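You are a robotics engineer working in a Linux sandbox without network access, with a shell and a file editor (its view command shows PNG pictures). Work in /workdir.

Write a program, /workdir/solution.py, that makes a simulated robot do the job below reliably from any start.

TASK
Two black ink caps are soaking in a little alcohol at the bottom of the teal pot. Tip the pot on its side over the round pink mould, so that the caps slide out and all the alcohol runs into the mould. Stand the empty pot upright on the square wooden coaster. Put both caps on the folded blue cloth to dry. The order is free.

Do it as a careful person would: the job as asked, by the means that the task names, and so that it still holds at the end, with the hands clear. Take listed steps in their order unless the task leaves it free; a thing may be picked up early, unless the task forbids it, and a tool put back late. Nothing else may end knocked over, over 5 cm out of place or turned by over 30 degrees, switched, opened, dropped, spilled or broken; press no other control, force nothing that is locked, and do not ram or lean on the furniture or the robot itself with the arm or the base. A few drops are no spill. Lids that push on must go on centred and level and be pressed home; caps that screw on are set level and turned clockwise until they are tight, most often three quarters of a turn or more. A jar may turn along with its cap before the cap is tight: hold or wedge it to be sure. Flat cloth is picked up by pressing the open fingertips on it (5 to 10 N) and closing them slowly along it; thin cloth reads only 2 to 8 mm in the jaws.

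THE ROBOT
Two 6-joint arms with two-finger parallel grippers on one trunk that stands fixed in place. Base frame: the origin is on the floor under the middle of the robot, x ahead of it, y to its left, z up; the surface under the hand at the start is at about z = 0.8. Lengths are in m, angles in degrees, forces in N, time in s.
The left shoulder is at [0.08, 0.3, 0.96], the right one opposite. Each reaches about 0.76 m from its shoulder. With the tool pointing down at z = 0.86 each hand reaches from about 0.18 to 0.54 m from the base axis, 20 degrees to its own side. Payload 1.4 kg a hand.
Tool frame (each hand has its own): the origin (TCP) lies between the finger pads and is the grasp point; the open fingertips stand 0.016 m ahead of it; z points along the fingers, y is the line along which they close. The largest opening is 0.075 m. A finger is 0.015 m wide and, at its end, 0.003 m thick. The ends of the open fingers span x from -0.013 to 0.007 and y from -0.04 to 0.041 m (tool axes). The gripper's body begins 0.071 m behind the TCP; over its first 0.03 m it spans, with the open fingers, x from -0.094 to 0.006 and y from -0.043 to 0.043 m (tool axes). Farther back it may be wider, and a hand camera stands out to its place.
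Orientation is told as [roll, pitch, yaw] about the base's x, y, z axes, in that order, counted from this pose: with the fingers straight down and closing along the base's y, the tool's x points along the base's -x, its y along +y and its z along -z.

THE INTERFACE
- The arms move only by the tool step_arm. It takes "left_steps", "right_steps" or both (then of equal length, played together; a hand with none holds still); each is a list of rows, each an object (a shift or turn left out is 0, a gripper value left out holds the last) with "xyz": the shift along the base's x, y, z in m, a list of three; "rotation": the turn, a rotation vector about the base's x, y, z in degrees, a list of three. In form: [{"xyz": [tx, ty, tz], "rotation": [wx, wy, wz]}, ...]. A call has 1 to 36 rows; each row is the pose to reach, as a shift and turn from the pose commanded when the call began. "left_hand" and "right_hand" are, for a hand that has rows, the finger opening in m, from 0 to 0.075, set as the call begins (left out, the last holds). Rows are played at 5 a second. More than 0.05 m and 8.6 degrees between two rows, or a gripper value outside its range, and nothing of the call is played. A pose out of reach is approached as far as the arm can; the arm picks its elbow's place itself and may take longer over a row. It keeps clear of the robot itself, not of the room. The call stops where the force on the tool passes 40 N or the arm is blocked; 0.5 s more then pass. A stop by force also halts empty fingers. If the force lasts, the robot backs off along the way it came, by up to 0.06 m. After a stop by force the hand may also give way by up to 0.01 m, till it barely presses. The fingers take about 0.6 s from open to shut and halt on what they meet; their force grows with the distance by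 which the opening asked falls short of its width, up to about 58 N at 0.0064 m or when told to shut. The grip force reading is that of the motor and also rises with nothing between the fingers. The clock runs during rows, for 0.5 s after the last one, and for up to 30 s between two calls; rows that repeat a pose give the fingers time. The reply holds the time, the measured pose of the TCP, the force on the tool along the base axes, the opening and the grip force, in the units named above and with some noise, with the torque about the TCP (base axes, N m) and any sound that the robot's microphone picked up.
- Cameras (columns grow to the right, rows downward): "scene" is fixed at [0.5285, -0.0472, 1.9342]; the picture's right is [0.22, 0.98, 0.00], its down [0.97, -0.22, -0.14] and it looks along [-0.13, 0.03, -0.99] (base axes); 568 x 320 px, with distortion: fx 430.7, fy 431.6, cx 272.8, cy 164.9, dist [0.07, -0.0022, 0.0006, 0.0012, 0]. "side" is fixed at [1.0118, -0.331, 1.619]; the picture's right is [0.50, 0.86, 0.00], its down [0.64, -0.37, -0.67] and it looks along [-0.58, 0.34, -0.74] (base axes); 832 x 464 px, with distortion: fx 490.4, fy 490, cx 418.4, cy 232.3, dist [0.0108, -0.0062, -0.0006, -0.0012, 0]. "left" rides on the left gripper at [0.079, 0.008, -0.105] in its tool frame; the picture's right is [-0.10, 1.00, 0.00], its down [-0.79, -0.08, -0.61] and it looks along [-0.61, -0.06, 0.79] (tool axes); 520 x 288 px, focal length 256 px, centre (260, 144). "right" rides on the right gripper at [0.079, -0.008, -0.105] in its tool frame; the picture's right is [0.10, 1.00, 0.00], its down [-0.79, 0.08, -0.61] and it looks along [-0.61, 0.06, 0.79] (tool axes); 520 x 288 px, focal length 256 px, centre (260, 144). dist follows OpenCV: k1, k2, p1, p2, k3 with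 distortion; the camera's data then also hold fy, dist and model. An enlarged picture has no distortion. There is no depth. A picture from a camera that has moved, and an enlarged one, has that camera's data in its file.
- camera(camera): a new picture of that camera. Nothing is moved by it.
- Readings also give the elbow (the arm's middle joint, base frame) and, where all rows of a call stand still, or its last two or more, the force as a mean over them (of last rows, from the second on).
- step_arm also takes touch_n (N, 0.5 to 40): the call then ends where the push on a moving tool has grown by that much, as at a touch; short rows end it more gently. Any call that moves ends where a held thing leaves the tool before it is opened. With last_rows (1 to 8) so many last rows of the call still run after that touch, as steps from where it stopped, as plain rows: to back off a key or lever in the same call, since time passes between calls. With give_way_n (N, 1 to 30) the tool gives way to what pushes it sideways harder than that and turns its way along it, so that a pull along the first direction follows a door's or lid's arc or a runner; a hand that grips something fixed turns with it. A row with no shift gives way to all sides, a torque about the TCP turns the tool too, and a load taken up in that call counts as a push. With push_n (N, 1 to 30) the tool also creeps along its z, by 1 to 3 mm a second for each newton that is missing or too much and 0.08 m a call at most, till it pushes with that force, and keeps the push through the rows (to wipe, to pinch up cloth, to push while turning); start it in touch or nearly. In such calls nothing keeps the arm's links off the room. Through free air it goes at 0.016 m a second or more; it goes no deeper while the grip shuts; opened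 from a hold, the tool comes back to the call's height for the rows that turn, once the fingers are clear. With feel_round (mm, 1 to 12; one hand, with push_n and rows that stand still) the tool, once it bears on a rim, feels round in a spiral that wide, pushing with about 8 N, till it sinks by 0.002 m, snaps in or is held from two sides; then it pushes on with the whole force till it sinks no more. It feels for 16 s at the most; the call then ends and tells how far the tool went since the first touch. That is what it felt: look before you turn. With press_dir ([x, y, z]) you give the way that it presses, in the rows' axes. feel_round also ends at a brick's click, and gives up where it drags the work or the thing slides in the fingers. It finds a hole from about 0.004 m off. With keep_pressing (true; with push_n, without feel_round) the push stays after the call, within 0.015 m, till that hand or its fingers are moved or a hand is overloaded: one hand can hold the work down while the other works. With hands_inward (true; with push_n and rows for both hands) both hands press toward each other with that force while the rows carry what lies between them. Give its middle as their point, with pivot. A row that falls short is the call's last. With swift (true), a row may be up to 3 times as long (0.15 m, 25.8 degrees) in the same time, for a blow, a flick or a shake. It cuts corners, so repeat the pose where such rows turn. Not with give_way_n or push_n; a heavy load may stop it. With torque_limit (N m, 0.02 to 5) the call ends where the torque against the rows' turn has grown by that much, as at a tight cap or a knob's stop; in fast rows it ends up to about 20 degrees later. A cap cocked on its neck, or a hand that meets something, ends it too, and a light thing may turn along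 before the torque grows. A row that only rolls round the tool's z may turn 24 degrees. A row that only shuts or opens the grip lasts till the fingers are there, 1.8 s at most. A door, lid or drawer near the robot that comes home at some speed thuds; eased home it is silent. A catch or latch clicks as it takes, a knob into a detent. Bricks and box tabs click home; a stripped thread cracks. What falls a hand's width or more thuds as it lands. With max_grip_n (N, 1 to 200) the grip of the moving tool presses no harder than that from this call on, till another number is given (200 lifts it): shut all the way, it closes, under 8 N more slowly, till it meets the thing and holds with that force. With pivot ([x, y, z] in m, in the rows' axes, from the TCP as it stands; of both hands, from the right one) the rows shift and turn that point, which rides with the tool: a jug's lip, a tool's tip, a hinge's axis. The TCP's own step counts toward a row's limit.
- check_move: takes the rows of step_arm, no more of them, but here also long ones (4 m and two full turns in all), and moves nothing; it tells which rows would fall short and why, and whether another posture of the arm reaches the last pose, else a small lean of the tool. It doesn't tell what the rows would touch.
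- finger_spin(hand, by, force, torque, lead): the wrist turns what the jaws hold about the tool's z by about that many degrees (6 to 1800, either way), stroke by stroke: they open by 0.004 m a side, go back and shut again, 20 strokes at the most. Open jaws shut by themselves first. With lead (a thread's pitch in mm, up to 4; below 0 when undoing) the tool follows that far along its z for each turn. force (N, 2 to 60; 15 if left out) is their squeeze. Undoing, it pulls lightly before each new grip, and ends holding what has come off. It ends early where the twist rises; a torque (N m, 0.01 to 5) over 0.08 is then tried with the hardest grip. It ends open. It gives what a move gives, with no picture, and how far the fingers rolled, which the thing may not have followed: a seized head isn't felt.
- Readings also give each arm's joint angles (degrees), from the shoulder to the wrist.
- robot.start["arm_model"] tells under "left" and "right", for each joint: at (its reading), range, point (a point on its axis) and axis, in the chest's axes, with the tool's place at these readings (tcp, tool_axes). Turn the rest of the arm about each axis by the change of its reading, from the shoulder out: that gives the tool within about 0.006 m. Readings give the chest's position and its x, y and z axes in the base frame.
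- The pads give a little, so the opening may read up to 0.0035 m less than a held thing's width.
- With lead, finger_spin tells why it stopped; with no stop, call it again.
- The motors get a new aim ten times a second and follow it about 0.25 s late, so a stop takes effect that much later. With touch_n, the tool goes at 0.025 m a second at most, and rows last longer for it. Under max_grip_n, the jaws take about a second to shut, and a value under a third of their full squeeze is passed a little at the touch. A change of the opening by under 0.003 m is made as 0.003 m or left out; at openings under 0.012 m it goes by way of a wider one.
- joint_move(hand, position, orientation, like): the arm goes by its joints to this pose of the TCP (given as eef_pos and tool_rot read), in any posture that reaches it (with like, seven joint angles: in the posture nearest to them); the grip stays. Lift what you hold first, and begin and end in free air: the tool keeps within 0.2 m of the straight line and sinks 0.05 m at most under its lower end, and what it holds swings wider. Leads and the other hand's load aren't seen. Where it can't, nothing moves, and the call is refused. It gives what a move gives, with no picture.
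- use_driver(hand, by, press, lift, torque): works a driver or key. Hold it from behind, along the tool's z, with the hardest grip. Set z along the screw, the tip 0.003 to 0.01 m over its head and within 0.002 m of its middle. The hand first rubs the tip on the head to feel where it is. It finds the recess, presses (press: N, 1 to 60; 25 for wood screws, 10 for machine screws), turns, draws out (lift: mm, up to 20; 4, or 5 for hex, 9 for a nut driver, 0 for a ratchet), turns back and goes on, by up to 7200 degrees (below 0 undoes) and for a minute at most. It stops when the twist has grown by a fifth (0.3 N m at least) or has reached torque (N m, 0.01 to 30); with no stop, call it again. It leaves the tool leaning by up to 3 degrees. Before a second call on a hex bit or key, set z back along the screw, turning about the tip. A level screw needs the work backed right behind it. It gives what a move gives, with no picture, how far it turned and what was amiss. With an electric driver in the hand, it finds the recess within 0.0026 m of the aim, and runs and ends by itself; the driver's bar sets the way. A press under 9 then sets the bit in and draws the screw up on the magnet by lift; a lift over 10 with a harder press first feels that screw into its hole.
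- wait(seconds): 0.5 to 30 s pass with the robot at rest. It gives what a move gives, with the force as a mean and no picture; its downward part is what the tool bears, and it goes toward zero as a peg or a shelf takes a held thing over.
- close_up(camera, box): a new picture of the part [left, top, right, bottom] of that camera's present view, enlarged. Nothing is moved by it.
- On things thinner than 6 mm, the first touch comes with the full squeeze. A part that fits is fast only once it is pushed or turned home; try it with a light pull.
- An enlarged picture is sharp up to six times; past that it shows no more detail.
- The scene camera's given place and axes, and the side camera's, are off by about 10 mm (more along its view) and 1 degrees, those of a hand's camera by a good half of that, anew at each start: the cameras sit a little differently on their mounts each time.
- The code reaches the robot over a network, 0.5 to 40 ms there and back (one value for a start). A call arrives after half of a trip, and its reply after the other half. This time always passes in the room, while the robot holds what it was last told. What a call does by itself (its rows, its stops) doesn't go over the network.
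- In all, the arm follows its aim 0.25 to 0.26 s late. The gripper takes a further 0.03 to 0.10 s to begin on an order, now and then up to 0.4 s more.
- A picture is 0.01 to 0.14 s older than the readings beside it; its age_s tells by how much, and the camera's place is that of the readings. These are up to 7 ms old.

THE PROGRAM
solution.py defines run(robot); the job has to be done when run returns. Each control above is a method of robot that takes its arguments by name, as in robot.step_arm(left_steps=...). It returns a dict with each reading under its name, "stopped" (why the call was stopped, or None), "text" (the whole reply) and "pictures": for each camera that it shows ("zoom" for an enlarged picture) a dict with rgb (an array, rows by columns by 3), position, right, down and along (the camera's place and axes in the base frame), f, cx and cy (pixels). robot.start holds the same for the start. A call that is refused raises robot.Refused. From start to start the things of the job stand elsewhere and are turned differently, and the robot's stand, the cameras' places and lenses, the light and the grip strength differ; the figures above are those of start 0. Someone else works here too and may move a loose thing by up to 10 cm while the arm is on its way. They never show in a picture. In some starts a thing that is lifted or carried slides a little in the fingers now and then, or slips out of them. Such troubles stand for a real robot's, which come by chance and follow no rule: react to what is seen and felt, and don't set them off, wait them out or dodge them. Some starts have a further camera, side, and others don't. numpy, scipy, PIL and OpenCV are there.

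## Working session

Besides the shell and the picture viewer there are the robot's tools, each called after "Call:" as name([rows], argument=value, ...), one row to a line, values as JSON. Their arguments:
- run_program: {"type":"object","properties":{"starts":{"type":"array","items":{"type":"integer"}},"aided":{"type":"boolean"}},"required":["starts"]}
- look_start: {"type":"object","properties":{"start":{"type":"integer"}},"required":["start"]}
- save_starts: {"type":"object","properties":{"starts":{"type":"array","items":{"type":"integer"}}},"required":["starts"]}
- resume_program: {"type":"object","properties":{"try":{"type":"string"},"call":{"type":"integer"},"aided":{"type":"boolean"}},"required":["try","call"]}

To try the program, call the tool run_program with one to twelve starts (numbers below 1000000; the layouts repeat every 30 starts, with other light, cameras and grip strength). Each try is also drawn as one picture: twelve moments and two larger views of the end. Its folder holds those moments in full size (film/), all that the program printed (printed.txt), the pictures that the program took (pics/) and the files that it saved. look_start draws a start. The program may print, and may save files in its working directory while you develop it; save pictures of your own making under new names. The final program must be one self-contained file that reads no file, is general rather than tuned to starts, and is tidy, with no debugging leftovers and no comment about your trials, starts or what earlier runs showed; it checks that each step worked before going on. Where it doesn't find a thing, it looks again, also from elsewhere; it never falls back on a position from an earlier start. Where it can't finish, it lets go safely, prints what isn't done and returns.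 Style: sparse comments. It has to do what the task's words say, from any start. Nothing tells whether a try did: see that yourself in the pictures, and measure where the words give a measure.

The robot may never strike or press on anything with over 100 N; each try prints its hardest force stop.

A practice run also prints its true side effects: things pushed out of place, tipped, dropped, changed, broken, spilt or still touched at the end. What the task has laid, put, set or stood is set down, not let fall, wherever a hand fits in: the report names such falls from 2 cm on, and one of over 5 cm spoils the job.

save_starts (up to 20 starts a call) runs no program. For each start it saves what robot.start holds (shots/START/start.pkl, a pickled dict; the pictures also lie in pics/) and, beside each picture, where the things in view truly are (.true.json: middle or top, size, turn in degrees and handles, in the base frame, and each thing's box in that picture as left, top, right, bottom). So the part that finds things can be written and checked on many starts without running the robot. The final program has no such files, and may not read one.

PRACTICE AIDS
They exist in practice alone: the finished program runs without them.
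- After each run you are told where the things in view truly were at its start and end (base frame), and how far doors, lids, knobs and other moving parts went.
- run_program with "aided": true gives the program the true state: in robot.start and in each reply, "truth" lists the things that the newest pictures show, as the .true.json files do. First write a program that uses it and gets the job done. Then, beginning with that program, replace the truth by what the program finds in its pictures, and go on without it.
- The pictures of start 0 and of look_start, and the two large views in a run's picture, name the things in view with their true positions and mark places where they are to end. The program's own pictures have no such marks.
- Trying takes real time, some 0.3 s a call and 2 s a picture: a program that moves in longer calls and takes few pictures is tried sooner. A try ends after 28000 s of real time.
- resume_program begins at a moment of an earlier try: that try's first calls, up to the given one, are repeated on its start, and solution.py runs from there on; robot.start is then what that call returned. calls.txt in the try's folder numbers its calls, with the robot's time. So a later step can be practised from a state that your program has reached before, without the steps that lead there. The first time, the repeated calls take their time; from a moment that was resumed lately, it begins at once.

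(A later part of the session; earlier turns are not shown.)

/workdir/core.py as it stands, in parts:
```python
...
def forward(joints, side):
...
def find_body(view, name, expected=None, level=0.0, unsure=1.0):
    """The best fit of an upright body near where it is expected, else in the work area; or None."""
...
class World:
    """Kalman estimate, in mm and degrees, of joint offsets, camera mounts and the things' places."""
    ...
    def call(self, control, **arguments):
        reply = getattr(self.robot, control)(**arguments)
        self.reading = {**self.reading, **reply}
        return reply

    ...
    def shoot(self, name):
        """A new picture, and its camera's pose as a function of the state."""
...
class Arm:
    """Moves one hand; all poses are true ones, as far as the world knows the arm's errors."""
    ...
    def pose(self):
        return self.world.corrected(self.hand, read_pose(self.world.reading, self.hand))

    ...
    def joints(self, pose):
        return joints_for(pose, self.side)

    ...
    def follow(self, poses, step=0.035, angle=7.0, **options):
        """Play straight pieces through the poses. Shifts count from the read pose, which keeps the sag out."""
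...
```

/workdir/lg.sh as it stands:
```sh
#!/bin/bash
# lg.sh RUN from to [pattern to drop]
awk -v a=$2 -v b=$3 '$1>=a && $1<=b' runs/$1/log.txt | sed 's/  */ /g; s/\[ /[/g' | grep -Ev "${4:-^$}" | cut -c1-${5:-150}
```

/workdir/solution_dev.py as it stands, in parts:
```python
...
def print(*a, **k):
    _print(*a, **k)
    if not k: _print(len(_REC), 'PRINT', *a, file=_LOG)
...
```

```bash
cd /workdir && cat src/b_vision.py src/b_vision2.py src/c_world.py
```

```text
# ---------------------------------------------------------------- vision

Fit = namedtuple("Fit", "pose information cover")


class View:
    """A picture with its camera pose and colours taken relative to the table top."""

    def __init__(self, picture, camera):
        self.rgb, self.camera = picture["rgb"], camera
        self.lens = np.array([[picture["f"], 0, picture["cx"] - 0.5],
                              [0, picture.get("fy", picture["f"]), picture["cy"] - 0.5],
                              [0, 0, 1]])
        if "dist" in picture:
            self.rgb = cv2.undistort(self.rgb, self.lens, np.array(picture["dist"], float))
        self.size = np.array(self.rgb.shape[1::-1])
        soft = np.log(cv2.GaussianBlur(self.rgb.astype(np.float32), (0, 0), 1.0) + 4)
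        tone = np.dstack([soft[..., 0] - soft[..., 1], soft[..., 2] - soft[..., 1], soft[..., 1]])
        table = self._table_tone(tone)
        white = np.exp(table[2] + [table[0], 0, table[1]]) - 4
        red, blue, light = np.moveaxis(tone - table, -1, 0)
        self.light = light
        r, g, b = np.moveaxis(cv2.GaussianBlur(self.rgb.astype(np.float32), (0, 0), 0.7) / white, -1, 0)
        self.black = np.clip((0.5 - np.max([r, g, b], 0) - 1.5 * (r - g).clip(0) - 0.5 * (b - g).clip(0)) / 0.1, -1, 1)
        self.colour = {
            "teal": np.min([-red - 0.07, 0.04 - 0.5 * red - blue, blue + 0.12], 0),
            "pink": np.min([red - 0.11, blue - 0.03, 0.08 + 0.6 * red - blue], 0),
            "wood": np.min([red - 0.06, -blue - 0.15, light + 1.3], 0),
            "blue": np.min([-red - 0.18, blue - 0.25], 0),
            "bare": np.min([0.07 - abs(red), 0.1 - abs(blue), light + 0.4], 0),
        }

    def _table_tone(self, tone):
        rows, columns = np.mgrid[0:self.size[1]:4, 0:self.size[0]:4]
        spot = self.on_level(np.stack([columns, rows], -1), TABLE)
        t = tone[::4, ::4]
        grey = (abs(t[..., 0] - 0.05) < 0.17) & (abs(t[..., 1] + 0.04) < 0.14) & (t[..., 2] > 3.9)
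        table = grey & (abs(spot[..., 0] - 0.5) < 0.2) & (abs(spot[..., 1]) < 0.55)
        t = t[table if table.sum() > 200 else grey]
        return np.median(t, 0) if len(t) else np.array([0.05, -0.04, 4.9])

    def project(self, points):
        q = (points - self.camera.p) @ self.camera.r @ self.lens.T
        return q[..., :2] / np.maximum(q[..., 2:], 1e-3)

    def rays(self, pixels):
        q = np.concatenate([pixels, np.ones(pixels.shape[:-1] + (1,))], -1)
        return unit(q @ np.linalg.inv(self.lens).T @ self.camera.r.T)

    def on_level(self, pixels, z):
        d = self.rays(pixels)
        return self.camera.p + d * ((z - self.camera.p[2]) / np.minimum(d[..., 2:], -1e-3))

    def scale(self, point):
        """Pixels per metre at a point."""
        return self.lens[0, 0] / np.linalg.norm(point - self.camera.p)

    def framed(self, pixels, border=0):
        return ((pixels >= border) & (pixels <= self.size - 1 - border)).all(-1)

    def sample(self, image, pixels, outside=0.0):
        return map_coordinates(image.astype(np.float32), [pixels[..., 1], pixels[..., 0]],
                               order=1, cval=outside)

    def blobs(self, colour):
        mask = cv2.morphologyEx((self.colour[colour] > 0).astype(np.uint8), cv2.MORPH_OPEN, np.ones((3, 3)))
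        _, _, stats, middles = cv2.connectedComponentsWithStats(mask)
        return [(middles[i], stats[i, 4]) for i in 1 + np.argsort(-stats[1:, 4])[:8]]


def silhouette(view, body, pose, count=140):
    """Body points spread along its outline, with their pixels and outward normals."""
    pixels = view.project(apply(pose, body.points))
    hull = cv2.convexHull(pixels.astype(np.float32), returnPoints=False)[:, 0]
    a, b = hull, np.roll(hull, -1)
    step = pixels[b] - pixels[a]
    length = np.maximum(np.linalg.norm(step, axis=1), 1e-9)
    ends = np.cumsum(length)
    along = (np.arange(count) + 0.5) * ends[-1] / count
    i = np.searchsorted(ends, along)
    share = ((along - ends[i]) / length[i] + 1)[:, None]
    points = body.points[a[i]] * (1 - share) + body.points[b[i]] * share
    return points, view.project(apply(pose, points)), unit(step[i, ::-1] * [1, -1])


def best_overlap(view, body, pose, shifts):
    """The shift at which the body's outline best covers its colour, and the share covered."""
    middle = UP * body.height / 2
    rim = silhouette(view, body, pose, 28)[0] - middle
    inner = apply(pose, middle + np.vstack([0.88 * rim, 0.55 * rim[::2], 0.2 * rim[::7]]))
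    outer = apply(pose, middle + 1.2 * rim)
    inner, outer = (view.project(p + shifts[:, None]) for p in (inner, outer))
    mask = view.colour[body.colour] > 0
    cover = view.sample(mask, inner).mean(1)
    score = cover - 0.7 * view.sample(mask, outer).mean(1) - view.sample(view.colour["bare"] > 0, inner).mean(1)
    best = np.flatnonzero(score > score.max() - 0.01)
    best = best[np.linalg.norm(shifts[best] - shifts[best].mean(0), axis=1).argmin()]
    return shifted(pose, shifts[best]), cover[best], score[best]


def find_edges(view, colour, pixels, normals, reach):
    """Distance along each normal to the body's edge, and whether there is one."""
    steps = np.arange(-reach - 8, reach + 4.1, 0.5)
    across = normals[:, None, None, ::-1] * [1, -1] * np.array([-1.0, 0, 1])[:, None]
    at = pixels[:, None, None] + steps[:, None, None] * normals[:, None, None] + across
    rgb = np.stack([view.sample(view.rgb[..., k], at).mean(-1) for k in range(3)], -1)
    tint = view.sample(view.colour[colour], at).mean(-1)
    k = np.arange(16, len(steps) - 8)
    inside = np.max([tint[:, k - j] for j in range(4, 17 if colour == "teal" else 7)], 0)
    slope = np.linalg.norm(rgb[:, k + 2] - rgb[:, k - 2], axis=-1)
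    weight = slope * np.clip(inside - tint[:, k + 4], 0, 0.15) * (inside > 0) * (tint[:, k + 6] < 0)
    j = np.clip((weight * np.exp(-(steps[k] / reach) ** 2)).argmax(1), 1, len(k) - 2)
    n = np.arange(len(j))
    before, peak, after = slope[n, j - 1], slope[n, j], slope[n, j + 1]
    offset = steps[k[j]] + 0.5 * np.clip((before - after) / np.minimum(2 * (before - 2 * peak + after), -1e-9), -1, 1)
    edge = pixels + offset[:, None] * normals
    hidden = view.sample(view.light, edge + 3 * normals) < -1.1
    return offset, (weight[n, j] > 0) & (peak > 4) & view.framed(edge, 4) & ~hidden


def fit_outline(view, body, pose, spread, frame=np.eye(3)):
    """Fit the outline to the picture's edges; spread is the prior in mm and degrees along frame."""
    middle = UP * body.height / 2
    axes = np.kron(np.eye(2), frame)
    prior = axes @ np.diag(1.0 / np.square(spread)) @ axes.T
    total = np.zeros(6)
    pixel = view.scale(pose.p) * 0.001
    for reach in np.maximum(np.array([7, 5, 3.5, 2.5, 2, 2]) * min(pixel, 1.3), 2).round():
        points, pixels, normals = silhouette(view, body, pose)
        offset, found = find_edges(view, body.colour, pixels, normals, reach)
        world, arms = apply(pose, points), (points - middle) @ pose.r.T
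        nudges = [1e-3 * e for e in np.eye(3)] + [np.cross(np.radians(e), arms) for e in np.eye(3)]
        jacobian = np.stack([((view.project(world + 0.1 * d) - pixels) * normals).sum(1) * 10 for d in nudges], 1)
        x = np.zeros(6)
        for width in np.linspace(reach, reach / 4, 6):
            weight = found / (1 + ((offset - jacobian @ x) / width) ** 2) ** 2
            information = 1.5 * (jacobian.T * weight) @ jacobian
            x = np.linalg.solve(information + prior, 1.5 * (jacobian.T * weight) @ offset - prior @ total)
        total += x
        r = turn(x[3:]) @ pose.r
        pose = Pose(pose.p + x[:3] / 1000 + (pose.r - r) @ middle, r)
    return Fit(pose, information, float(np.mean(found & (abs(offset - jacobian @ x) < 0.9))))


def middle_of(name, pose):
    return pose.p + pose.r[:, 2] * BODIES[name].height / 2


def find_body(view, name, expected=None, level=0.0, unsure=1.0):
    """The best fit of an upright body near where it is expected, else in the work area; or None."""
    def possible(point):
        if expected is not None:
            return gap(point, expected) < 0.15
        return bool(np.all((point[:2] > WORK_AREA[0]) & (point[:2] < WORK_AREA[1])))

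    body = BODIES[name]
    starts = [] if expected is None else [expected]
    for middle, area in view.blobs(body.colour):
        spot = view.on_level(middle, TABLE + level + body.height / 2)
        full = np.pi * (body.radius * view.scale(spot)) ** 2
        if possible(spot) and 0.08 < area / full < 3.5 and all(gap(spot, s) > 0.03 for s in starts):
            starts.append(spot)
    x, y = grid(*[np.linspace(-0.06, 0.06, 31)] * 2)
    shifts = np.stack([x, y, 0 * x], 1)
    fits = []
    for start in starts[:4]:
        yaws = range(0, 90, 15) if name in SQUARE else [0]
        tries = [best_overlap(view, body, Pose(on_table(start, level), about("z", a)), shifts) for a in yaws]
        pose, cover, score = max(tries, key=lambda t: t[2])
        if cover > 0.15 and score > 0.1:
            tilt = 0.5 + 3 * unsure
            fit = fit_outline(view, body, pose, [30, 30, 2 + 12 * unsure, tilt, tilt, 30])
            if fit.cover > 0.3 and possible(fit.pose.p):
                fits.append((fit.cover + score, fit))
    return max(fits, key=lambda f: f[0])[1] if fits else None


def find_fingertips(brightness):
    """Pixels of the open fingertips in a hand camera's brightest-of-all picture, or None."""
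    tips = []
    for left, right in ((60, 245), (275, 460)):
        part = cv2.resize(brightness[70:200, left:right].astype(np.float32), None, fx=4, fy=4,
                          interpolation=cv2.INTER_CUBIC)
        dark, light = np.percentile(part, 8), np.median(part[:160])
        count, labels, stats, _ = cv2.connectedComponentsWithStats((part < (dark + light) / 2).astype(np.uint8))
        if count < 2:
            return None
        rows, columns = np.nonzero(labels == 1 + stats[1:, 4].argmax())
        column = columns[rows < rows.min() + 8].mean()
        tips.append([(column + 0.5) / 4 - 0.5 + left, rows.min() / 4 - 0.5 + 70])
    return np.array(tips)


def fit_held_pot(view, pot, tool):
    """The pot between the fingers may have slid along their faces and turned about their closing line."""
    body, frame = BODIES["pot"], tool.r
    x, z = grid(*[np.linspace(-0.012, 0.012, 7)] * 2)
    shifts = np.outer(x, frame[:, 0]) + np.outer(z, frame[:, 2])
    fits = [fit_outline(view, body, pot, [6, 1.5, 6, 1.5, 6, 1.5], frame)]
    if fits[0].cover < 0.45:
        for angle in (-24, -12, 0, 12, 24):
            r = turn(angle * frame[:, 1])
            start = best_overlap(view, body, Pose(tool.p + r @ (pot.p - tool.p), r @ pot.r), shifts)[0]
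            fits.append(fit_outline(view, body, start, [6, 1.5, 6, 1.5, 8, 1.5], frame))
    return max(fits, key=lambda fit: fit.cover)


# A cap is (x, y, z, yaw, tilt): the place of its middle and the way its nozzle points.
CAP_PARTS = [prism(CAP_R, 0, CAP_SKIRT, 14) - UP * CAP_H / 2,
             np.vstack([prism(NOZZLE_R, CAP_SKIRT, CAP_SKIRT, 5), prism(CAP_TIP_R, CAP_H, CAP_H, 8)]) - UP * CAP_H / 2]
CAP_RESTS = ([(0.0096, yaw, 105.0) for yaw in range(0, 360, 20)] + [(CAP_H / 2, 0, 0.0)]
             + [(0.02, yaw, 28.0) for yaw in range(0, 360, 60)])


def cap_pose(cap):
    return Pose(cap[..., :3], about("z", cap[..., 3]) @ about("y", cap[..., 4]))


class CapFinder:
    """Explains the black patches around a place by up to two caps, in all the views at once."""

    def __init__(self, views, middle, radius):
        self.views, self.middle, self.radius = views, middle, radius
        self.boxes, gains = [], []
        for view in views:
            pixels = view.project(middle + prism(radius + 0.02, -0.01, 0.04, 12))
            low = np.clip(pixels.min(0), 0, view.size - 2).astype(int)
            high = np.clip(pixels.max(0), low + 2, view.size).astype(int)
            self.boxes.append((low, high))
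            gains.append(view.black[low[1]:high[1], low[0]:high[0]].ravel())
        self.gain = np.concatenate(gains).astype(np.float32)

    def mask(self, cap, grow=1.0):
        pose, masks = cap_pose(cap), []
        for view, (low, high) in zip(self.views, self.boxes):
            mask = np.zeros((high - low)[::-1], np.uint8)
            for part in CAP_PARTS:
                pixels = (view.project(apply(pose, grow * part)) - low) * 16
                cv2.fillConvexPoly(mask, cv2.convexHull(pixels.astype(np.int32)), 255, cv2.LINE_AA, 4)
            masks.append(mask.ravel())
        return (np.concatenate(masks) / np.float32(255)) ** 3

    def guesses(self, floor, wanted, count=300):
        x, y = grid(*[np.arange(-self.radius, self.radius + 0.001, 0.003)] * 2)
        spots = (self.middle + np.stack([x, y, 0 * x], 1))[np.hypot(x, y) < self.radius]
        spots[:, 2] = TABLE + floor(spots)
        black = np.max([view.sample(view.black, view.project(spots + UP * CAP_R)) for view in self.views], 0)
        spots = spots[wanted(spots) & (black > 0)]
        if not len(spots):
            return []
        inner = np.vstack([part[::2] * 0.85 for part in CAP_PARTS] + [np.outer(np.linspace(-0.014, 0.014, 8), UP)])
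        caps = np.vstack([np.column_stack([spots + UP * z, np.tile([yaw, tilt], (len(spots), 1))])
                          for z, yaw, tilt in CAP_RESTS])
        points = apply(cap_pose(caps), inner)
        score = np.mean([view.sample(view.black, view.project(points)).mean(1) for view in self.views], 0)
        best = np.argsort(-score)[:4 * count]
        best = best[score[best] > -0.1]
        crowd = np.tril(np.linalg.norm(caps[best, None, :2] - caps[best, :2], axis=-1) < 0.007).sum(1)
        return caps[best[np.argsort(crowd, kind="stable")[:count]]]

    def refine(self, cap, others, free):
        """Pattern search; free lets the cap lean on something."""
        gain = self.gain * (1 - np.max([self.mask(other) for other in others] or [0], 0))
        rest, area = cap.copy(), self.mask(cap).sum()
        steps = np.diag([0.002, 0.002, 0.002, 8, 8])[[0, 1, 3, 2, 4] if free else [0, 1, 3]]

        def value(c):
            return self.mask(c) @ gain - 0.02 * area * (abs(c[2] - rest[2]) / 0.004 + abs(c[4] - rest[4]) / 12)

        best = value(cap)
        for scale in (1, 1, 1, 0.5, 0.5, 0.5, 0.25, 0.25):
            for step in np.vstack([steps, -steps]) * scale:
                while (trial := value(cap + step)) > best:
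                    best, cap = trial, cap + step
        return cap

    def quality(self, cap, others):
        """Near 1 where the outline is black within and clear all round."""
        mask, free = self.mask(cap), 1 - np.max([self.mask(other, 1.2) for other in others] or [0], 0)
        ring = np.maximum(self.mask(cap, 1.6) - self.mask(cap, 1.2), 0) * free
        return mask @ self.gain / max(mask.sum(), 1) - ring @ self.gain.clip(0) / max(ring.sum(), 1)

    def find(self, floor, wanted):
        guesses = self.guesses(floor, wanted)
        if not len(guesses):
            return []
        masks = np.array([self.mask(cap) for cap in guesses])
        alone = masks @ self.gain
        together = alone[:, None] + alone - (masks * np.maximum(self.gain, 0)) @ masks.T
        together[np.linalg.norm(guesses[:, None, :3] - guesses[:, :3], axis=-1) < 0.012] = -np.inf
        pair = np.unravel_index(together.argmax(), together.shape)
        two = together[pair] > alone.max() + 0.15 * masks[alone.argmax()].sum()
        caps = list(guesses[list(pair) if two else [alone.argmax()]])
        for free in (False, len(self.views) > 1):
            for i, cap in enumerate(caps):
                caps[i] = self.refine(cap, caps[:i] + caps[i + 1:], free)
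        return [cap for i, cap in enumerate(caps) if self.quality(cap, caps[:i] + caps[i + 1:]) > 0.5]


# ---------------------------------------------------------------- estimation

ARM_SPREAD = [1.0, 0.6, 0.6, 1.8, 1.8, 3.0, 4, 4, 4, 0.6, 0.6, 0.6]
FIXED_SPREAD = [11, 11, 16, 1.2, 1.2, 1.2]
UNKNOWN = 300.0
SURPRISE = 22
# Outline blur in pixels, error of the middle in mm, error of the tilt in degrees.
SIGHT_ERRORS = {"mould": (0.35, 0.5, 0.5), "pot": (0.6, 0.8, 1.5), "coaster": (0.6, 1.0, 1.5), "cloth": (4, 6, 8)}


def read_pose(reading, hand):
    r = Rotation.from_euler("xyz", reading[hand + "_tool_rot"], degrees=True).as_matrix()
    return Pose(np.array(reading[hand + "_eef_pos"], float), r @ DOWN)


class World:
    """Kalman estimate, in mm and degrees, of joint offsets, camera mounts and the things' places."""

    def __init__(self, robot):
        self.robot, self.reading = robot, robot.start
        self.fixed = [name for name in ("scene", "side") if name in robot.start["pictures"]]
        spreads = {**{hand: ARM_SPREAD for hand in SIDES}, **{name: FIXED_SPREAD for name in self.fixed},
                   **{name: [UNKNOWN] * 2 for name in BODIES}}
        ends = np.cumsum([len(s) for s in spreads.values()])
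        self.slot = {name: np.arange(end - len(s), end) for (name, s), end in zip(spreads.items(), ends)}
        self.state = np.zeros(ends[-1])
        self.cov = np.diag(np.square(np.concatenate(list(spreads.values()))))
        self.known, self.lifted = set(), set()
        self.noted = {name: {} for name in BODIES}
        self.axes, self.brightest = {}, {}

    def call(self, control, **arguments):
        reply = getattr(self.robot, control)(**arguments)
        self.reading = {**self.reading, **reply}
        return reply

    def place(self, name):
        return self.state[self.slot[name]] / 1000

    def put(self, name, xy):
        self.state[self.slot[name]] = 1000 * np.asarray(xy)[:2]
        self.cov[self.slot[name], self.slot[name]] += 15 ** 2
        self.noted[name] = {}

    def level(self, name):
        on_coaster = {"pot", "coaster"} <= self.known and gap(self.place(name), self.place("coaster")) < 0.05
        return COASTER_H if name == "pot" and on_coaster else 0.0

    def inset(self, name, points):
        """How far points lie inside a thing's outline, seen from above."""
        offset = points[..., :2] - self.place(name)
        reach = abs(offset @ self.axes[name]).max(-1) if name in SQUARE else np.linalg.norm(offset, axis=-1)
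        return BODIES[name].radius - reach

    def floor(self, points):
        """Height over the table at which a cap comes to rest."""
        tops = {"mould": MOULD_FLOOR, "cloth": CLOTH_H, "coaster": COASTER_H}
        return np.max([top * (self.inset(name, points) > 0) for name, top in tops.items()], 0)

    def ground(self, points, caps_in_mould=False):
        """Height over the table of what stands under the points."""
        height = np.zeros(points.shape[:-1])
        for name in self.known - self.lifted:
            top = MOULD_FLOOR + CAP_H if name == "mould" and caps_in_mould else BODIES[name].height + self.level(name)
            height = np.maximum(height, top * np.clip(2 + self.inset(name, points) / 0.01, 0, 1))
        return height

    def headroom(self, pose, points, caps_in_mould=False):
        points = apply(pose, points)
        return (points[..., 2] - TABLE - self.ground(points, caps_in_mould)).min(-1)

    def venture(self, pose, points):
        """From 0 to 1, how low the points hang over the far part of the table, where other things stand."""
        points = apply(pose, points)
        beyond = (points[..., 0] - np.median([self.place(name)[0] for name in BODIES]) - 0.07) / 0.03
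        return (beyond.clip(0, 1) * ((TABLE + 0.1 - points[..., 2]) / 0.04).clip(0, 1)).max(-1)

    def corrected(self, hand, pose, sign=1, state=None):
        """A read pose turned into the true one, or back with sign -1."""
        offsets = (self.state if state is None else state)[self.slot[hand]][:6]
        joints = joints_for(pose, SIDES[hand])
        change = compose(forward(joints + sign * offsets, SIDES[hand]), inverse(forward(joints, SIDES[hand])))
        return compose(change, pose)

    def shoot(self, name):
        """A new picture, and its camera's pose as a function of the state."""
        picture = self.call("camera", camera=name)["pictures"][name]
        told = Pose(np.array(picture["position"], float),
                    np.array([picture[axis] for axis in ("right", "down", "along")], float).T)
        read = read_pose(self.reading, name) if name in SIDES else None

        def camera(state):
            error = state[self.slot[name]][-6:]
            pose = compose(told, Pose(error[:3] / 1000, turn(error[3:])))
            if read is None:
                return pose
            return compose(self.corrected(name, read, state=state), compose(inverse(read), pose))

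        view = View(picture, camera(self.state))
        if read is not None and self.reading[name + "_gripper_width"] > OPEN - 0.002:
            brightest = self.brightest[name] = np.maximum(self.brightest.get(name, 0), view.rgb.max(-1))
            hand = (brightest < 0.55 * np.percentile(brightest, 60)).astype(np.uint8)
            view.black[cv2.dilate(hand, np.ones((5, 5))) > 0] = 0
        return view, camera

    def _innovation(self, residual, noise):
        value = residual(self.state)
        jacobian = np.stack([(residual(self.state + 0.01 * e) - value) * 100 for e in np.eye(len(self.state))], 1)
        return value, jacobian, noise

    def _surprise(self, value, jacobian, noise):
        return value @ np.linalg.solve(jacobian @ self.cov @ jacobian.T + noise, value)

    def _absorb(self, value, jacobian, noise):
        gain = np.linalg.solve(jacobian @ self.cov @ jacobian.T + noise, jacobian @ self.cov).T
        keep = np.eye(len(self.state)) - gain @ jacobian
        self.state = self.state - gain @ value
        self.cov = keep @ self.cov @ keep.T + gain @ noise @ gain.T

    def _sighting(self, name, fit, view, camera, fixed):
        body = BODIES[name]
        relative = compose(inverse(view.camera), fit.pose)
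        sight = middle_of(name, fit.pose) - view.camera.p
        height = TABLE + self.level(name) + body.height / 2
        blur, shift, tilt = SIGHT_ERRORS[name]
        if fixed:
            blur, shift, tilt = 2 * blur, shift + 2, tilt + 4
        depth = 1000 * sight * (0.003 + blur / (body.radius * view.scale(fit.pose.p)))
        noise = np.linalg.inv(fit.information + 1e-4 * np.eye(6))[:5, :5]
        noise += np.diag(np.square([shift + 2 * np.linalg.norm(sight)] * 3 + [tilt] * 2))
        noise[:3, :3] += np.outer(depth, depth)

        def residual(state):
            pose = compose(camera(state), relative)
            offset = 1000 * middle_of(name, pose) - [*state[self.slot[name]], 1000 * height]
            return np.r_[offset, np.degrees(np.cross(UP, pose.r[:, 2]))[:2]]

        return residual, noise

    def _learn(self, name, fit, sighting, moved):
        """Take in a sighting; one that fits only elsewhere on the table means that the thing was moved."""
        innovation, before = self._innovation(*sighting), self.cov.copy()
        moved = moved or name not in self.known or self._surprise(*innovation) > SURPRISE
        if moved:
            self.cov[self.slot[name], self.slot[name]] += UNKNOWN ** 2
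            if fit.cover < 0.5 or self._surprise(*innovation) > SURPRISE:
                self.cov = before
                return False
            self.noted[name] = {}
        self._absorb(*innovation)
        self.known.add(name)
        self.axes[name] = fit.pose.r[:2, :2]
        return True

    def look(self, camera_name, names=BODIES):
        """Take a picture and learn from it; gives the view and the fits of the things seen."""
        view, camera = self.shoot(camera_name)
        slot, fixed = self.slot[camera_name], camera_name in self.fixed
        if not fixed:
            self.cov[slot[:6], slot[:6]] += 0.04 ** 2
        unsure = 1.0 if fixed else min(1.0, np.sqrt(self.cov[slot, slot][-6:].sum()) / 8)
        fits = {name: find_body(view, name, self.place(name) if name in self.known else None, self.level(name), unsure)
                for name in names if name not in self.lifted}
        sightings = {name: self._sighting(name, fit, view, camera, fixed) for name, fit in fits.items() if fit}
        seen = {}
        for name in sorted(sightings, key=lambda n: self._surprise(*self._innovation(*sightings[n]))):
            fit = fits[name]
            pixel, earlier = view.project(middle_of(name, fit.pose)), self.noted[name].get(camera_name)
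            still = earlier is not None and gap(pixel, earlier) < 0.01 * view.scale(fit.pose.p)
            if still or self._learn(name, fit, sightings[name], moved=earlier is not None):
                seen[name] = fit
                if fixed:
                    self.noted[name].setdefault(camera_name, pixel)
        view.camera = camera(self.state)
        return view, seen

    def sight_fingertips(self, hand):
        """Tie a hand's camera to its open fingertips."""
        view, camera = self.shoot(hand)
        read, pixels = read_pose(self.reading, hand), find_fingertips(self.brightest[hand])
        if pixels is None:
            return

        def residual(state):
            view.camera = camera(state)
            return (view.project(apply(self.corrected(hand, read, state=state), FINGERTIPS)) - pixels).ravel()

        innovation = self._innovation(residual, np.eye(4) + 1.5 * np.tile(np.eye(2), (2, 2)))
        if self._surprise(*innovation) < SURPRISE:
            self._absorb(*innovation)
```

```bash
cd /workdir && cat exp1.py; cat build.py; cat dev_tail.py; ls runs/013_start12 runs/013_start12/film; cat runs/013_start12/printed.txt | head -40
```

```text
_run0=run
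def run(robot):
    import pickle
    out=[]
    for cam in ('side','scene','left'):
        out.append(robot.camera(camera=cam)['pictures'][cam]['rgb'])
    r=robot.wait(seconds=3); print(r['left_joint angles'],r['left_wrist_force'])
    out.append(robot.camera(camera='left')['pictures']['left']['rgb'])
    pickle.dump(out,open('exp.pkl','wb'))
import sys,glob
s=''.join(open(f).read() for f in sorted(glob.glob('src/*.py')))
open('core.py','w').write(s)
if 'final' not in sys.argv: s+=open('dev_tail.py').read()
open('solution.py','w').write(s)
compile(s,'solution.py','exec'); print(len(s.split('\n')),'lines')


import pickle as _pk, traceback as _tb, time as _time
np.set_printoptions(precision=1, suppress=True, linewidth=220)
_LOG = open('log.txt', 'w', buffering=1)
_N = {'mould': 'coaster mould', 'pot': 'tool pot', 'coaster': 'wooden coaster', 'cloth': 'folded cleaning cloth'}
_REC, _T = [], {}
def _p(*a): print(len(_REC), *a, file=_LOG)
class _R:
    def __init__(s, r): s.r = r; s.start = r.start; s.Refused = r.Refused
    def __getattr__(s, n):
        def f(**k):
            o = getattr(s.r, n)(**k); _REC.append((n, k, o))
            if n == 'camera':
                _T['caps'] = [t for t in o.get('truth') or [] if t['name'] == 'ink bottle cap' and t['centre'][2] < 0.865]
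            for t in o.get('truth') or []: _T[t['name']] = t
            for l in o.get('text', '').split('\n'):
                if 'sound' in l or 'hear' in l: _p('   SOUND', l[:150])
            if o.get('stopped'): _p('   STOPPED', o['stopped'])
            return o
        return f
def _wrap(cls, name, after=None, before=None):
    if not hasattr(cls, name): return
    f = getattr(cls, name)
    def g(s, *a, **k):
        if before: before(s, *a, **k)
        r = f(s, *a, **k)
        if after: after(s, r, *a, **k)
        return r
    setattr(cls, name, g)
def _look(w, r, cam, *a, **k):
    _p('look', cam, ' '.join(f"{n}:{f.cover:.2f}{(w.place(n) - _T[_N[n]]['centre'][:2]) * 1000 if _N[n] in _T else w.place(n) * 1000}" for n, f in r[1].items()))
    _REC[-1][2]['_cam'] = tuple(r[0].camera); _REC[-1][2]['_args'] = (tuple(a[0]) if a else tuple(BODIES), set(w.lifted))
_wrap(World, 'look', _look)
def _learn(w, n, fit, sg, moved):
    i = w._innovation(*sg); u = w._surprise(*i)
    if n in w.known and (moved or u > SURPRISE): _p('   surprise', n, round(u), moved, round(fit.cover, 2), i[0])
_wrap(World, '_learn', before=_learn)
_wrap(World, 'sight_fingertips', lambda w, r, h: _p('tips', h, w.state[w.slot[h]], np.sqrt(np.diag(w.cov))[w.slot[h]]))
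def _follow(a, r, poses, *x, **k):
    o = a.world.reading
    _p('   mv', a.hand[0], len(poses), a.pose.p * 1000, 'err', (a.pose.p - poses[-1].p) * 1000, round(apart(a.pose, poses[-1])[1], 1), 'q', a.joints(a.pose).round().astype(int), 'w', round(a.width * 1000, 1), 'F', o[a.hand + '_wrist_force'])
_wrap(Arm, 'follow', _follow)
def _hold(h, r):
    p = h.pot; t = _T.get('tool pot'); c = p.p + p.r[:, 2] * POT_H / 2
    _p('hold', r, 'p', h.hold.p * 1000, 'r', turn_vector(h.hold.r @ (about('y', -GRIP_LEAN) @ DOWN).T), 'tilt', round(np.degrees(np.arccos(p.r[2, 2])), 1), t and (t['tilt'], (c - t['centre']) * 1000, t['foot_top_z']))
_wrap(PotHand, 'check_hold', _hold)
_wrap(PotHand, 'plan', lambda h, r: _p('plan', r[0][::3].tolist(), round(r[1], 1)))
for _n in ('take', 'pour', 'carry', 'stand', 'let_go', 'right'):
    _wrap(PotHand, _n, before=lambda h, *a, _n=_n, **k: _p('==', _n, h.world.reading['time_s']))
def _capstr(c):
    t = min(_T.get('caps') or [None], key=lambda t: gap(t['centre'], c) if t else 0)
    return f"{np.r_[c[:3] * 1000, c[3:]].round().astype(int).tolist()}" + (f" true {t['tilt']} d {(c[:3] - t['centre']) * 1000}" if t else '')
_wrap(CapHand, 'find', lambda h, r, *a, **k: _p('caps', a[0], [_capstr(c) for c in r], 'of', [t['centre'] for t in _T.get('caps', [])]))
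_wrap(CapHand, 'hover_over', lambda h, r, *a: _p('hover', _capstr(r[0])))
_wrap(CapHand, 'best_pick', lambda h, r, *a: _p('pick cost', round(r.cost, 1), 'room', round(r.room * 1000, 1), 'open', round(r.opening, 3), h.arm.joints(r.pose).round(), 'zrow', r.pose.r[2].round(2).tolist()))
_wrap(CapFinder, 'quality', lambda h, r, c, *a: _p('  quality', round(float(r), 2), _capstr(c)))
_wrap(Arm, 'grip', lambda a, r, *x: _p('grip', r, round(a.width * 1000, 1), a.world.reading[a.hand + '_gripper_force']))
for _n in ('take', 'rake', 'lay'):
    _wrap(CapHand, _n, before=lambda h, *a, _n=_n, **k: _p('== cap', _n, h.world.reading['time_s']))
_wrap(Job, 'recover', before=lambda j: _p('== recover'))
_print = print
def print(*a, **k):
    _print(*a, **k)
    if not k: _print(len(_REC), 'PRINT', *a, file=_LOG)
_run = run
def run(robot):
    t0 = _time.process_time()
    try:
        _run(_R(robot))
    except Exception:
        _p(_tb.format_exc()); print(_tb.format_exc()[-300:])
    _p('cpu', _time.process_time() - t0)
    _pk.dump((robot.start, _REC), open('rec.pkl', 'wb'))
runs/013_start12:
calls.txt
exp.pkl
film
film.png
pics
printed.txt
solution.py

runs/013_start12/film:
00_0s.png
01_20s.png
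02_35s.png
03_57s.png
04_83s.png
05_100s.png
06_111s.png
07_133s.png
08_158s.png
09_187s.png
10_209s.png
11_225s.png
[23.1, 57.7, 0.0, 30.4, 72.2, 87.3, -20.2] [-10.0, 5.4, -4.1]
```

```bash
cd /workdir && python3 -c "
import pickle, numpy as np, cv2
o=pickle.load(open('runs/013_start12/exp.pkl','rb'))
print([a.shape for a in o])
H=464+320
im=np.zeros((H,832+520+60,3),np.uint8)
im[:464,:832]=o[0]; im[464:784,:568]=o[1]; im[:288,850:850+520]=o[2]; im[300:588,850:850+520]=o[3]
cv2.imwrite('pics/a.png',im[...,::-1])
"
```

```text
[(464, 832, 3), (320, 568, 3), (288, 520, 3), (288, 520, 3)]
```

View /workdir/pics/a.png

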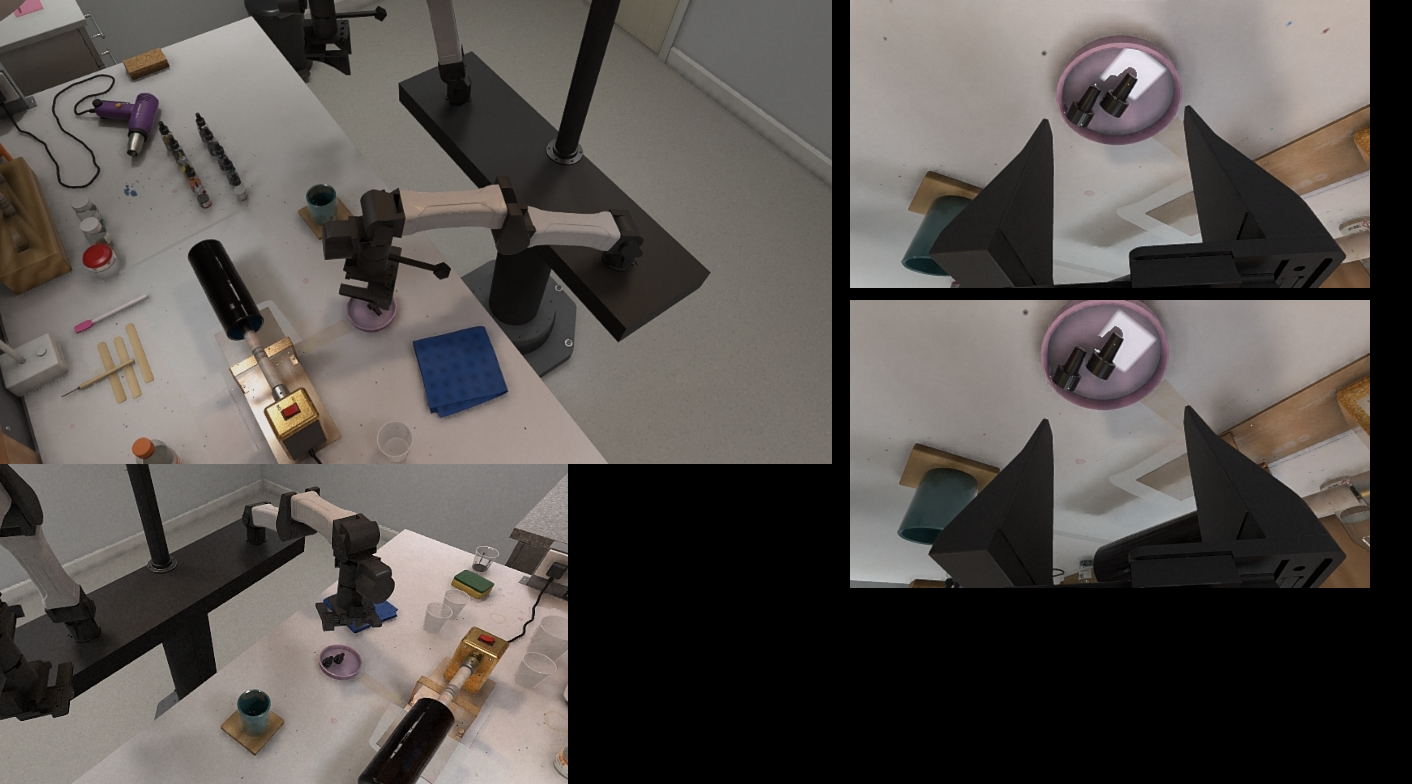

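```bash
cd /workdir && tail -8 runs/013_start12/calls.txt | cut -c1-260; ./lg.sh 012_start12 132 150 'zzzz' 220; python3 - <<'E'
import pickle,numpy as np
s,rec=pickle.load(open('runs/012_start12/rec.pkl','rb'))
for i in range(132,150):
    n,k,o=rec[i]
    print(i+1,n,o['time_s'],o['left_joint angles'],o['left_eef_pos'],o['left_wrist_force'], (len(k.get('left_steps',[]))), o['text'][:0])
print(rec[138][2]['text'])
E
```

```text
137 212.4 s camera
138 216.6 s step_arm
139 221.6 s step_arm
140 221.6 s camera
141 221.6 s camera
142 221.7 s camera
143 225.2 s wait
144 225.2 s camera
132 mv r 6 [517.4 -172.5 873.3] err [1.6 0.6 2.2] 0.6 q [15 20 132 -36 1 0] w 75.0 F [-0.9, 0.0, 1.4]
133 mv r 1 [500.1 -177.4 878. ] err [1.8 0.9 -3.7] 0.3 q [15 16 136 -36 1 0] w 75.0 F [3.0, 0.7, -0.7]
134 mv r 1 [480.2 -183.2 892.6] err [1.2 0.8 2.6] 0.4 q [15 10 140 -34 1 0] w 75.0 F [3.4, 0.2, -1.0]
135 mv r 1 [457.8 -190.7 896.7] err [-2.1 -1. -1.6] 0.4 q [14 4 145 -33 2 0] w 75.0 F [1.2, 0.9, -2.0]
136 mv r 12 [405. -211.9 1005.6] err [-2.4 0.5 3.4] 0.9 q [14 11 87 64 2 -6] w 75.0 F [-4.7, 0.6, -2.2]
137 look right pot:0.88[-8.8 6. ] coaster:0.71[-9.7 6.5] mould:0.94[-13.3 11.1]
138 mv r 7 [285.6 -450.7 978.6] err [5.6 -0.7 -1.4] 0.7 q [-33 10 94 76 0 -4] w 75.0 F [0.5, -1.1, -0.9]
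139 mv l 11 [529.6 123.7 925.3] err [14.6 -3.6 10.5] 4.2 q [-21 57 31 78 -4 19] w 75.0 F [-13.1, 6.1, -4.1]
140 surprise pot 151 False 0.34 [37.4 -84. 2. -0.3 -1.9]
140 surprise coaster 226 False 0.46 [34. -56.9 13.9 -4.3 -2. ]
140 look left 
141 mv l 6 [494.9 115.6 905.1] err [-12.3 5.3 -9.7] 4.3 q [-22 57 37 80 0 -12] w 75.0 F [-10.0, 4.5, -2.8]
142 surprise coaster 35 False 0.39 [21.6 -24.2 -0.1 -0.3 -0.9]
142 surprise mould 68 False 0.86 [8.3 -4.7 11.4 -1. -1. ]
142 look left 
142 quality -0.19 [557, 58, 824, 180, 28] true 105 d [20.5 -15.1 11. ]
142 caps mould [] of [[0.536, 0.073, 0.813], [0.551, 0.101, 0.813]]
143 mv l 8 [415.8 328. 965.4] err [-1.8 -2.6 -4. ] 0.8 q [-3 19 86 68 4 47] w 75.0 F [5.4, -0.9, 2.0]
144 look left cloth:0.45[-20.6 10.2] mould:0.74[-13.6 11.1]
145 mv l 11 [416.3 304.9 973.9] err [0.2 2.7 4.5] 1.2 q [7 19 84 71 -4 -42] w 75.0 F [-0.7, -0.9, 0.6]
146 look left cloth:0.45[-22.4 8.5]
146 caps cloth [] of [[0.536, 0.073, 0.813], [0.551, 0.101, 0.813]]
147 mv l 12 [428. 246.9 983.6] err [0.8 0.7 -4.7] 1.8 q [-17 15 88 64 8 52] w 75.0 F [4.3, -1.0, 0.5]
148 look left coaster:0.44[-9.3 6.6] pot:0.53[-8.8 6.3] mould:0.94[-13.9 11.2]
149 mv l 12 [416.8 212.8 993.4] err [-1.7 -1. 5.1] 1.9 q [-5 16 85 67 -9 -44] w 75.0 F [-0.4, 0.6, -1.1]
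150 look left cloth:0.68[-23.6 8.6] mould:0.89[-14.1 11.4]
150 quality 0.81 [521, 83, 814, 100, 105] true 105 d [-15. 10.3 1.1]
150 quality 0.76 [535, 112, 814, 96, 109] true 105 d [-16.5 11.3 0.6]
150 caps [0.5 0.2] ['[521, 83, 814, 100, 105] true 105 d [-15. 10.3 1.1]', '[535, 112, 814, 96, 109] true 105 d [-16.5 11.3 0.6]'] of [[0.536, 0.073, 0.813], [0.551, 0.101, 0.813]]
133 step_arm 204.7 [-46.4, -11.1, 0.0, 107.0, 71.6, 53.6, -103.1] [0.2992, 0.4583, 1.0279] [-1.6, -0.8, -0.6] 0 
134 step_arm 206.9 [-46.4, -11.1, 0.0, 107.0, 71.6, 53.6, -103.1] [0.2992, 0.4583, 1.0279] [-1.5, -1.0, -0.5] 0 
135 step_arm 208.8 [-46.4, -11.1, 0.0, 107.0, 71.6, 53.6, -103.1] [0.2993, 0.4583, 1.0279] [-2.0, -0.9, 0.3] 0 
136 step_arm 212.4 [-46.4, -11.1, 0.0, 106.9, 71.6, 53.6, -103.1] [0.2993, 0.4583, 1.028] [-1.5, -1.0, -0.4] 0 Traceback (most recent call last):
  File "<stdin>", line 5, in <module>
KeyError: 'time_s'
```

```bash
cd /workdir && python3 - <<'E'
import pickle,numpy as np
s,rec=pickle.load(open('runs/012_start12/rec.pkl','rb'))
for i in range(137,143):
    n,k,o=rec[i]
    print(i+1,n,o.get('time_s'),o.get('left_joint angles'),o.get('left_eef_pos'),o.get('left_tool_rot'),o.get('left_wrist_force'), (len(k.get('left_steps',[]))))
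    if n=='camera': 
        p=o['pictures'][k['camera']]; print('   ',p['position'],p['along'],p.get('age_s'))
print(rec[138][2]['text'])
print(rec[140][2]['text'])
E
ls runs/013_start12/pics | tail; for f in runs/013_start12/pics/*left.json; do echo $f; cat $f | tr -d ' \n' | cut -c1-400; echo; done | tail -6
```

```text
138 step_arm 216.6 [-46.4, -11.0, 0.0, 106.9, 71.6, 53.6, -103.1] [0.2994, 0.4583, 1.028] [23.6, -31.0, -67.5] [-1.9, -0.6, -0.8] 0
139 step_arm 221.6 [23.1, 57.0, 0.0, 30.8, 72.7, 87.3, -20.2] [0.5457, 0.1005, 0.932] [4.4, -19.1, -44.5] [-13.1, 6.1, -4.1] 22
140 camera None None None None None 0
    [0.4677 0.176  1.0038] [ 0.5967 -0.5853 -0.549 ] 0.085
141 step_arm 225.1 [23.9, 56.6, 0.0, 36.3, 75.1, 90.7, 10.6] [0.5105, 0.0935, 0.9082] [-1.6, -11.8, -13.1] [-10.0, 4.5, -2.8] 12
142 camera None None None None None 0
    [0.416  0.1255 0.9931] [ 0.7189 -0.2507 -0.6483] 0.081
143 step_arm 232.7 [4.7, 18.3, 0.0, 86.0, 63.2, 94.9, -48.4] [0.4405, 0.3161, 0.9705] [12.5, -4.6, -53.0] [5.4, -0.9, 2.0] 16
time_s: 221.6
left_eef_pos: [0.5457, 0.1005, 0.932]
left_tool_rot: [4.4, -19.1, -44.5]
left_wrist_force: [-13.1, 6.1, -4.1]
left_mean force: [-9.26, 4.21, -2.85]
left_moment: [-0.18, -0.34, -0.05]
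left_gripper_width: 0.075
left_gripper_force: 0.1
left_joint angles: [23.1, 57.0, 0.0, 30.8, 72.7, 87.3, -20.2]
left_elbow: [0.282, 0.205, 1.1041]
right_eef_pos: [0.2907, -0.4572, 0.9793]
right_tool_rot: [0.6, -1.8, -30.3]
right_wrist_force: [1.6, -1.3, 0.1]
right_mean force: [1.12, -0.66, 0.12]
right_moment: [0.01, -0.06, 0.02]
right_gripper_width: 0.075
right_gripper_force: 0.0
right_joint angles: [-34.1, 9.5, 0.0, 94.1, 74.6, 89.3, -3.8]
right_elbow: [0.1131, -0.3359, 1.22]
left joints allow a turn about the tool's z of: [100.0, -140.0]
chest position: [-0.0001, -0.0, 0.9599]
chest axes: [[1.0, 0.0, 0.0], [0.0, 1.0, 0.0], [0.0, 0.0, 1.0]]
time_s: 225.1
left_eef_pos: [0.5105, 0.0935, 0.9082]
left_tool_rot: [-1.6, -11.8, -13.1]
left_wrist_force: [-10.0, 4.5, -2.8]
left_mean force: [-10.67, 5.33, -2.43]
left_moment: [-0.1, -0.12, -0.03]
left_gripper_width: 0.075
left_gripper_force: 0.1
left_joint angles: [23.9, 56.6, 0.0, 36.3, 75.1, 90.7, 10.6]
left_elbow: [0.2798, 0.2021, 1.1049]
right_eef_pos: [0.2907, -0.4572, 0.9793]
right_tool_rot: [0.6, -1.8, -30.3]
right_wrist_force: [1.4, -0.2, -0.1]
right_mean force: [1.23, -1.02, -0.13]
right_moment: [0.01, -0.08, 0.05]
right_gripper_width: 0.075
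right_gripper_force: 0.0
right_joint angles: [-34.1, 9.5, 0.0, 94.1, 74.6, 89.3, -3.8]
right_elbow: [0.1131, -0.3359, 1.22]
left joints allow a turn about the tool's z of: [130.0, -110.0]
chest position: [-0.0001, -0.0, 0.9599]
chest axes: [[1.0, 0.0, 0.0], [0.0, 1.0, 0.0], [0.0, 0.0, 1.0]]
169_side.json
169_side.png
170_scene.json
170_scene.png
171_left.json
171_left.png
173_left.json
173_left.png
runs/013_start12/pics/171_left.json
{"position":[0.4686,0.1757,1.003],"right":[0.7435,0.6602,0.1065],"down":[0.2979,-0.4694,0.8312],"along":[0.5987,-0.5863,-0.5457],"f":256.1,"cx":260.0,"cy":144.0,"age_s":0.089}

runs/013_start12/pics/173_left.json
{"position":[0.4697,0.175,1.0001],"right":[0.7431,0.6607,0.106],"down":[0.2988,-0.4694,0.8309],"along":[0.5988,-0.5858,-0.5461],"f":256.1,"cx":260.0,"cy":144.0,"age_s":0.082}
```

```bash
cd /workdir && python3 build.py final >/dev/null && cat > exp1.py <<'E'

def run(robot):
    w = World(robot); arm = Arm(w, 'left')
    def shot(tag):
        r = w.reading
        view, _ = w.shoot('left')
        fit = find_body(view, 'mould', np.array([0.556, 0.085]))
        print(tag, r['time_s'], r['left_joint angles'], r['left_wrist_force'], None if fit is None else (fit.pose.p * 1000).round(1).tolist())
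    shot('start')
    for i in range(4):
        w.call('wait', seconds=0.5); shot('  wait')
    q = arm.joints(arm.pose)
    for e in (55, 45, 38, 32, 55, 30):
        t = q.copy(); t[2] = e; t[1] = q[1] - (e - q[2]) * 0.6; t[3] = q[3] - (e - q[2]) * 0.4
        arm.follow([forward(t, 1)]); shot(f'elbow {e}')
        for i in range(2):
            w.call('wait', seconds=0.5); shot('  wait')
E
cat core.py exp1.py > solution.py
```

```text
(no output)
```

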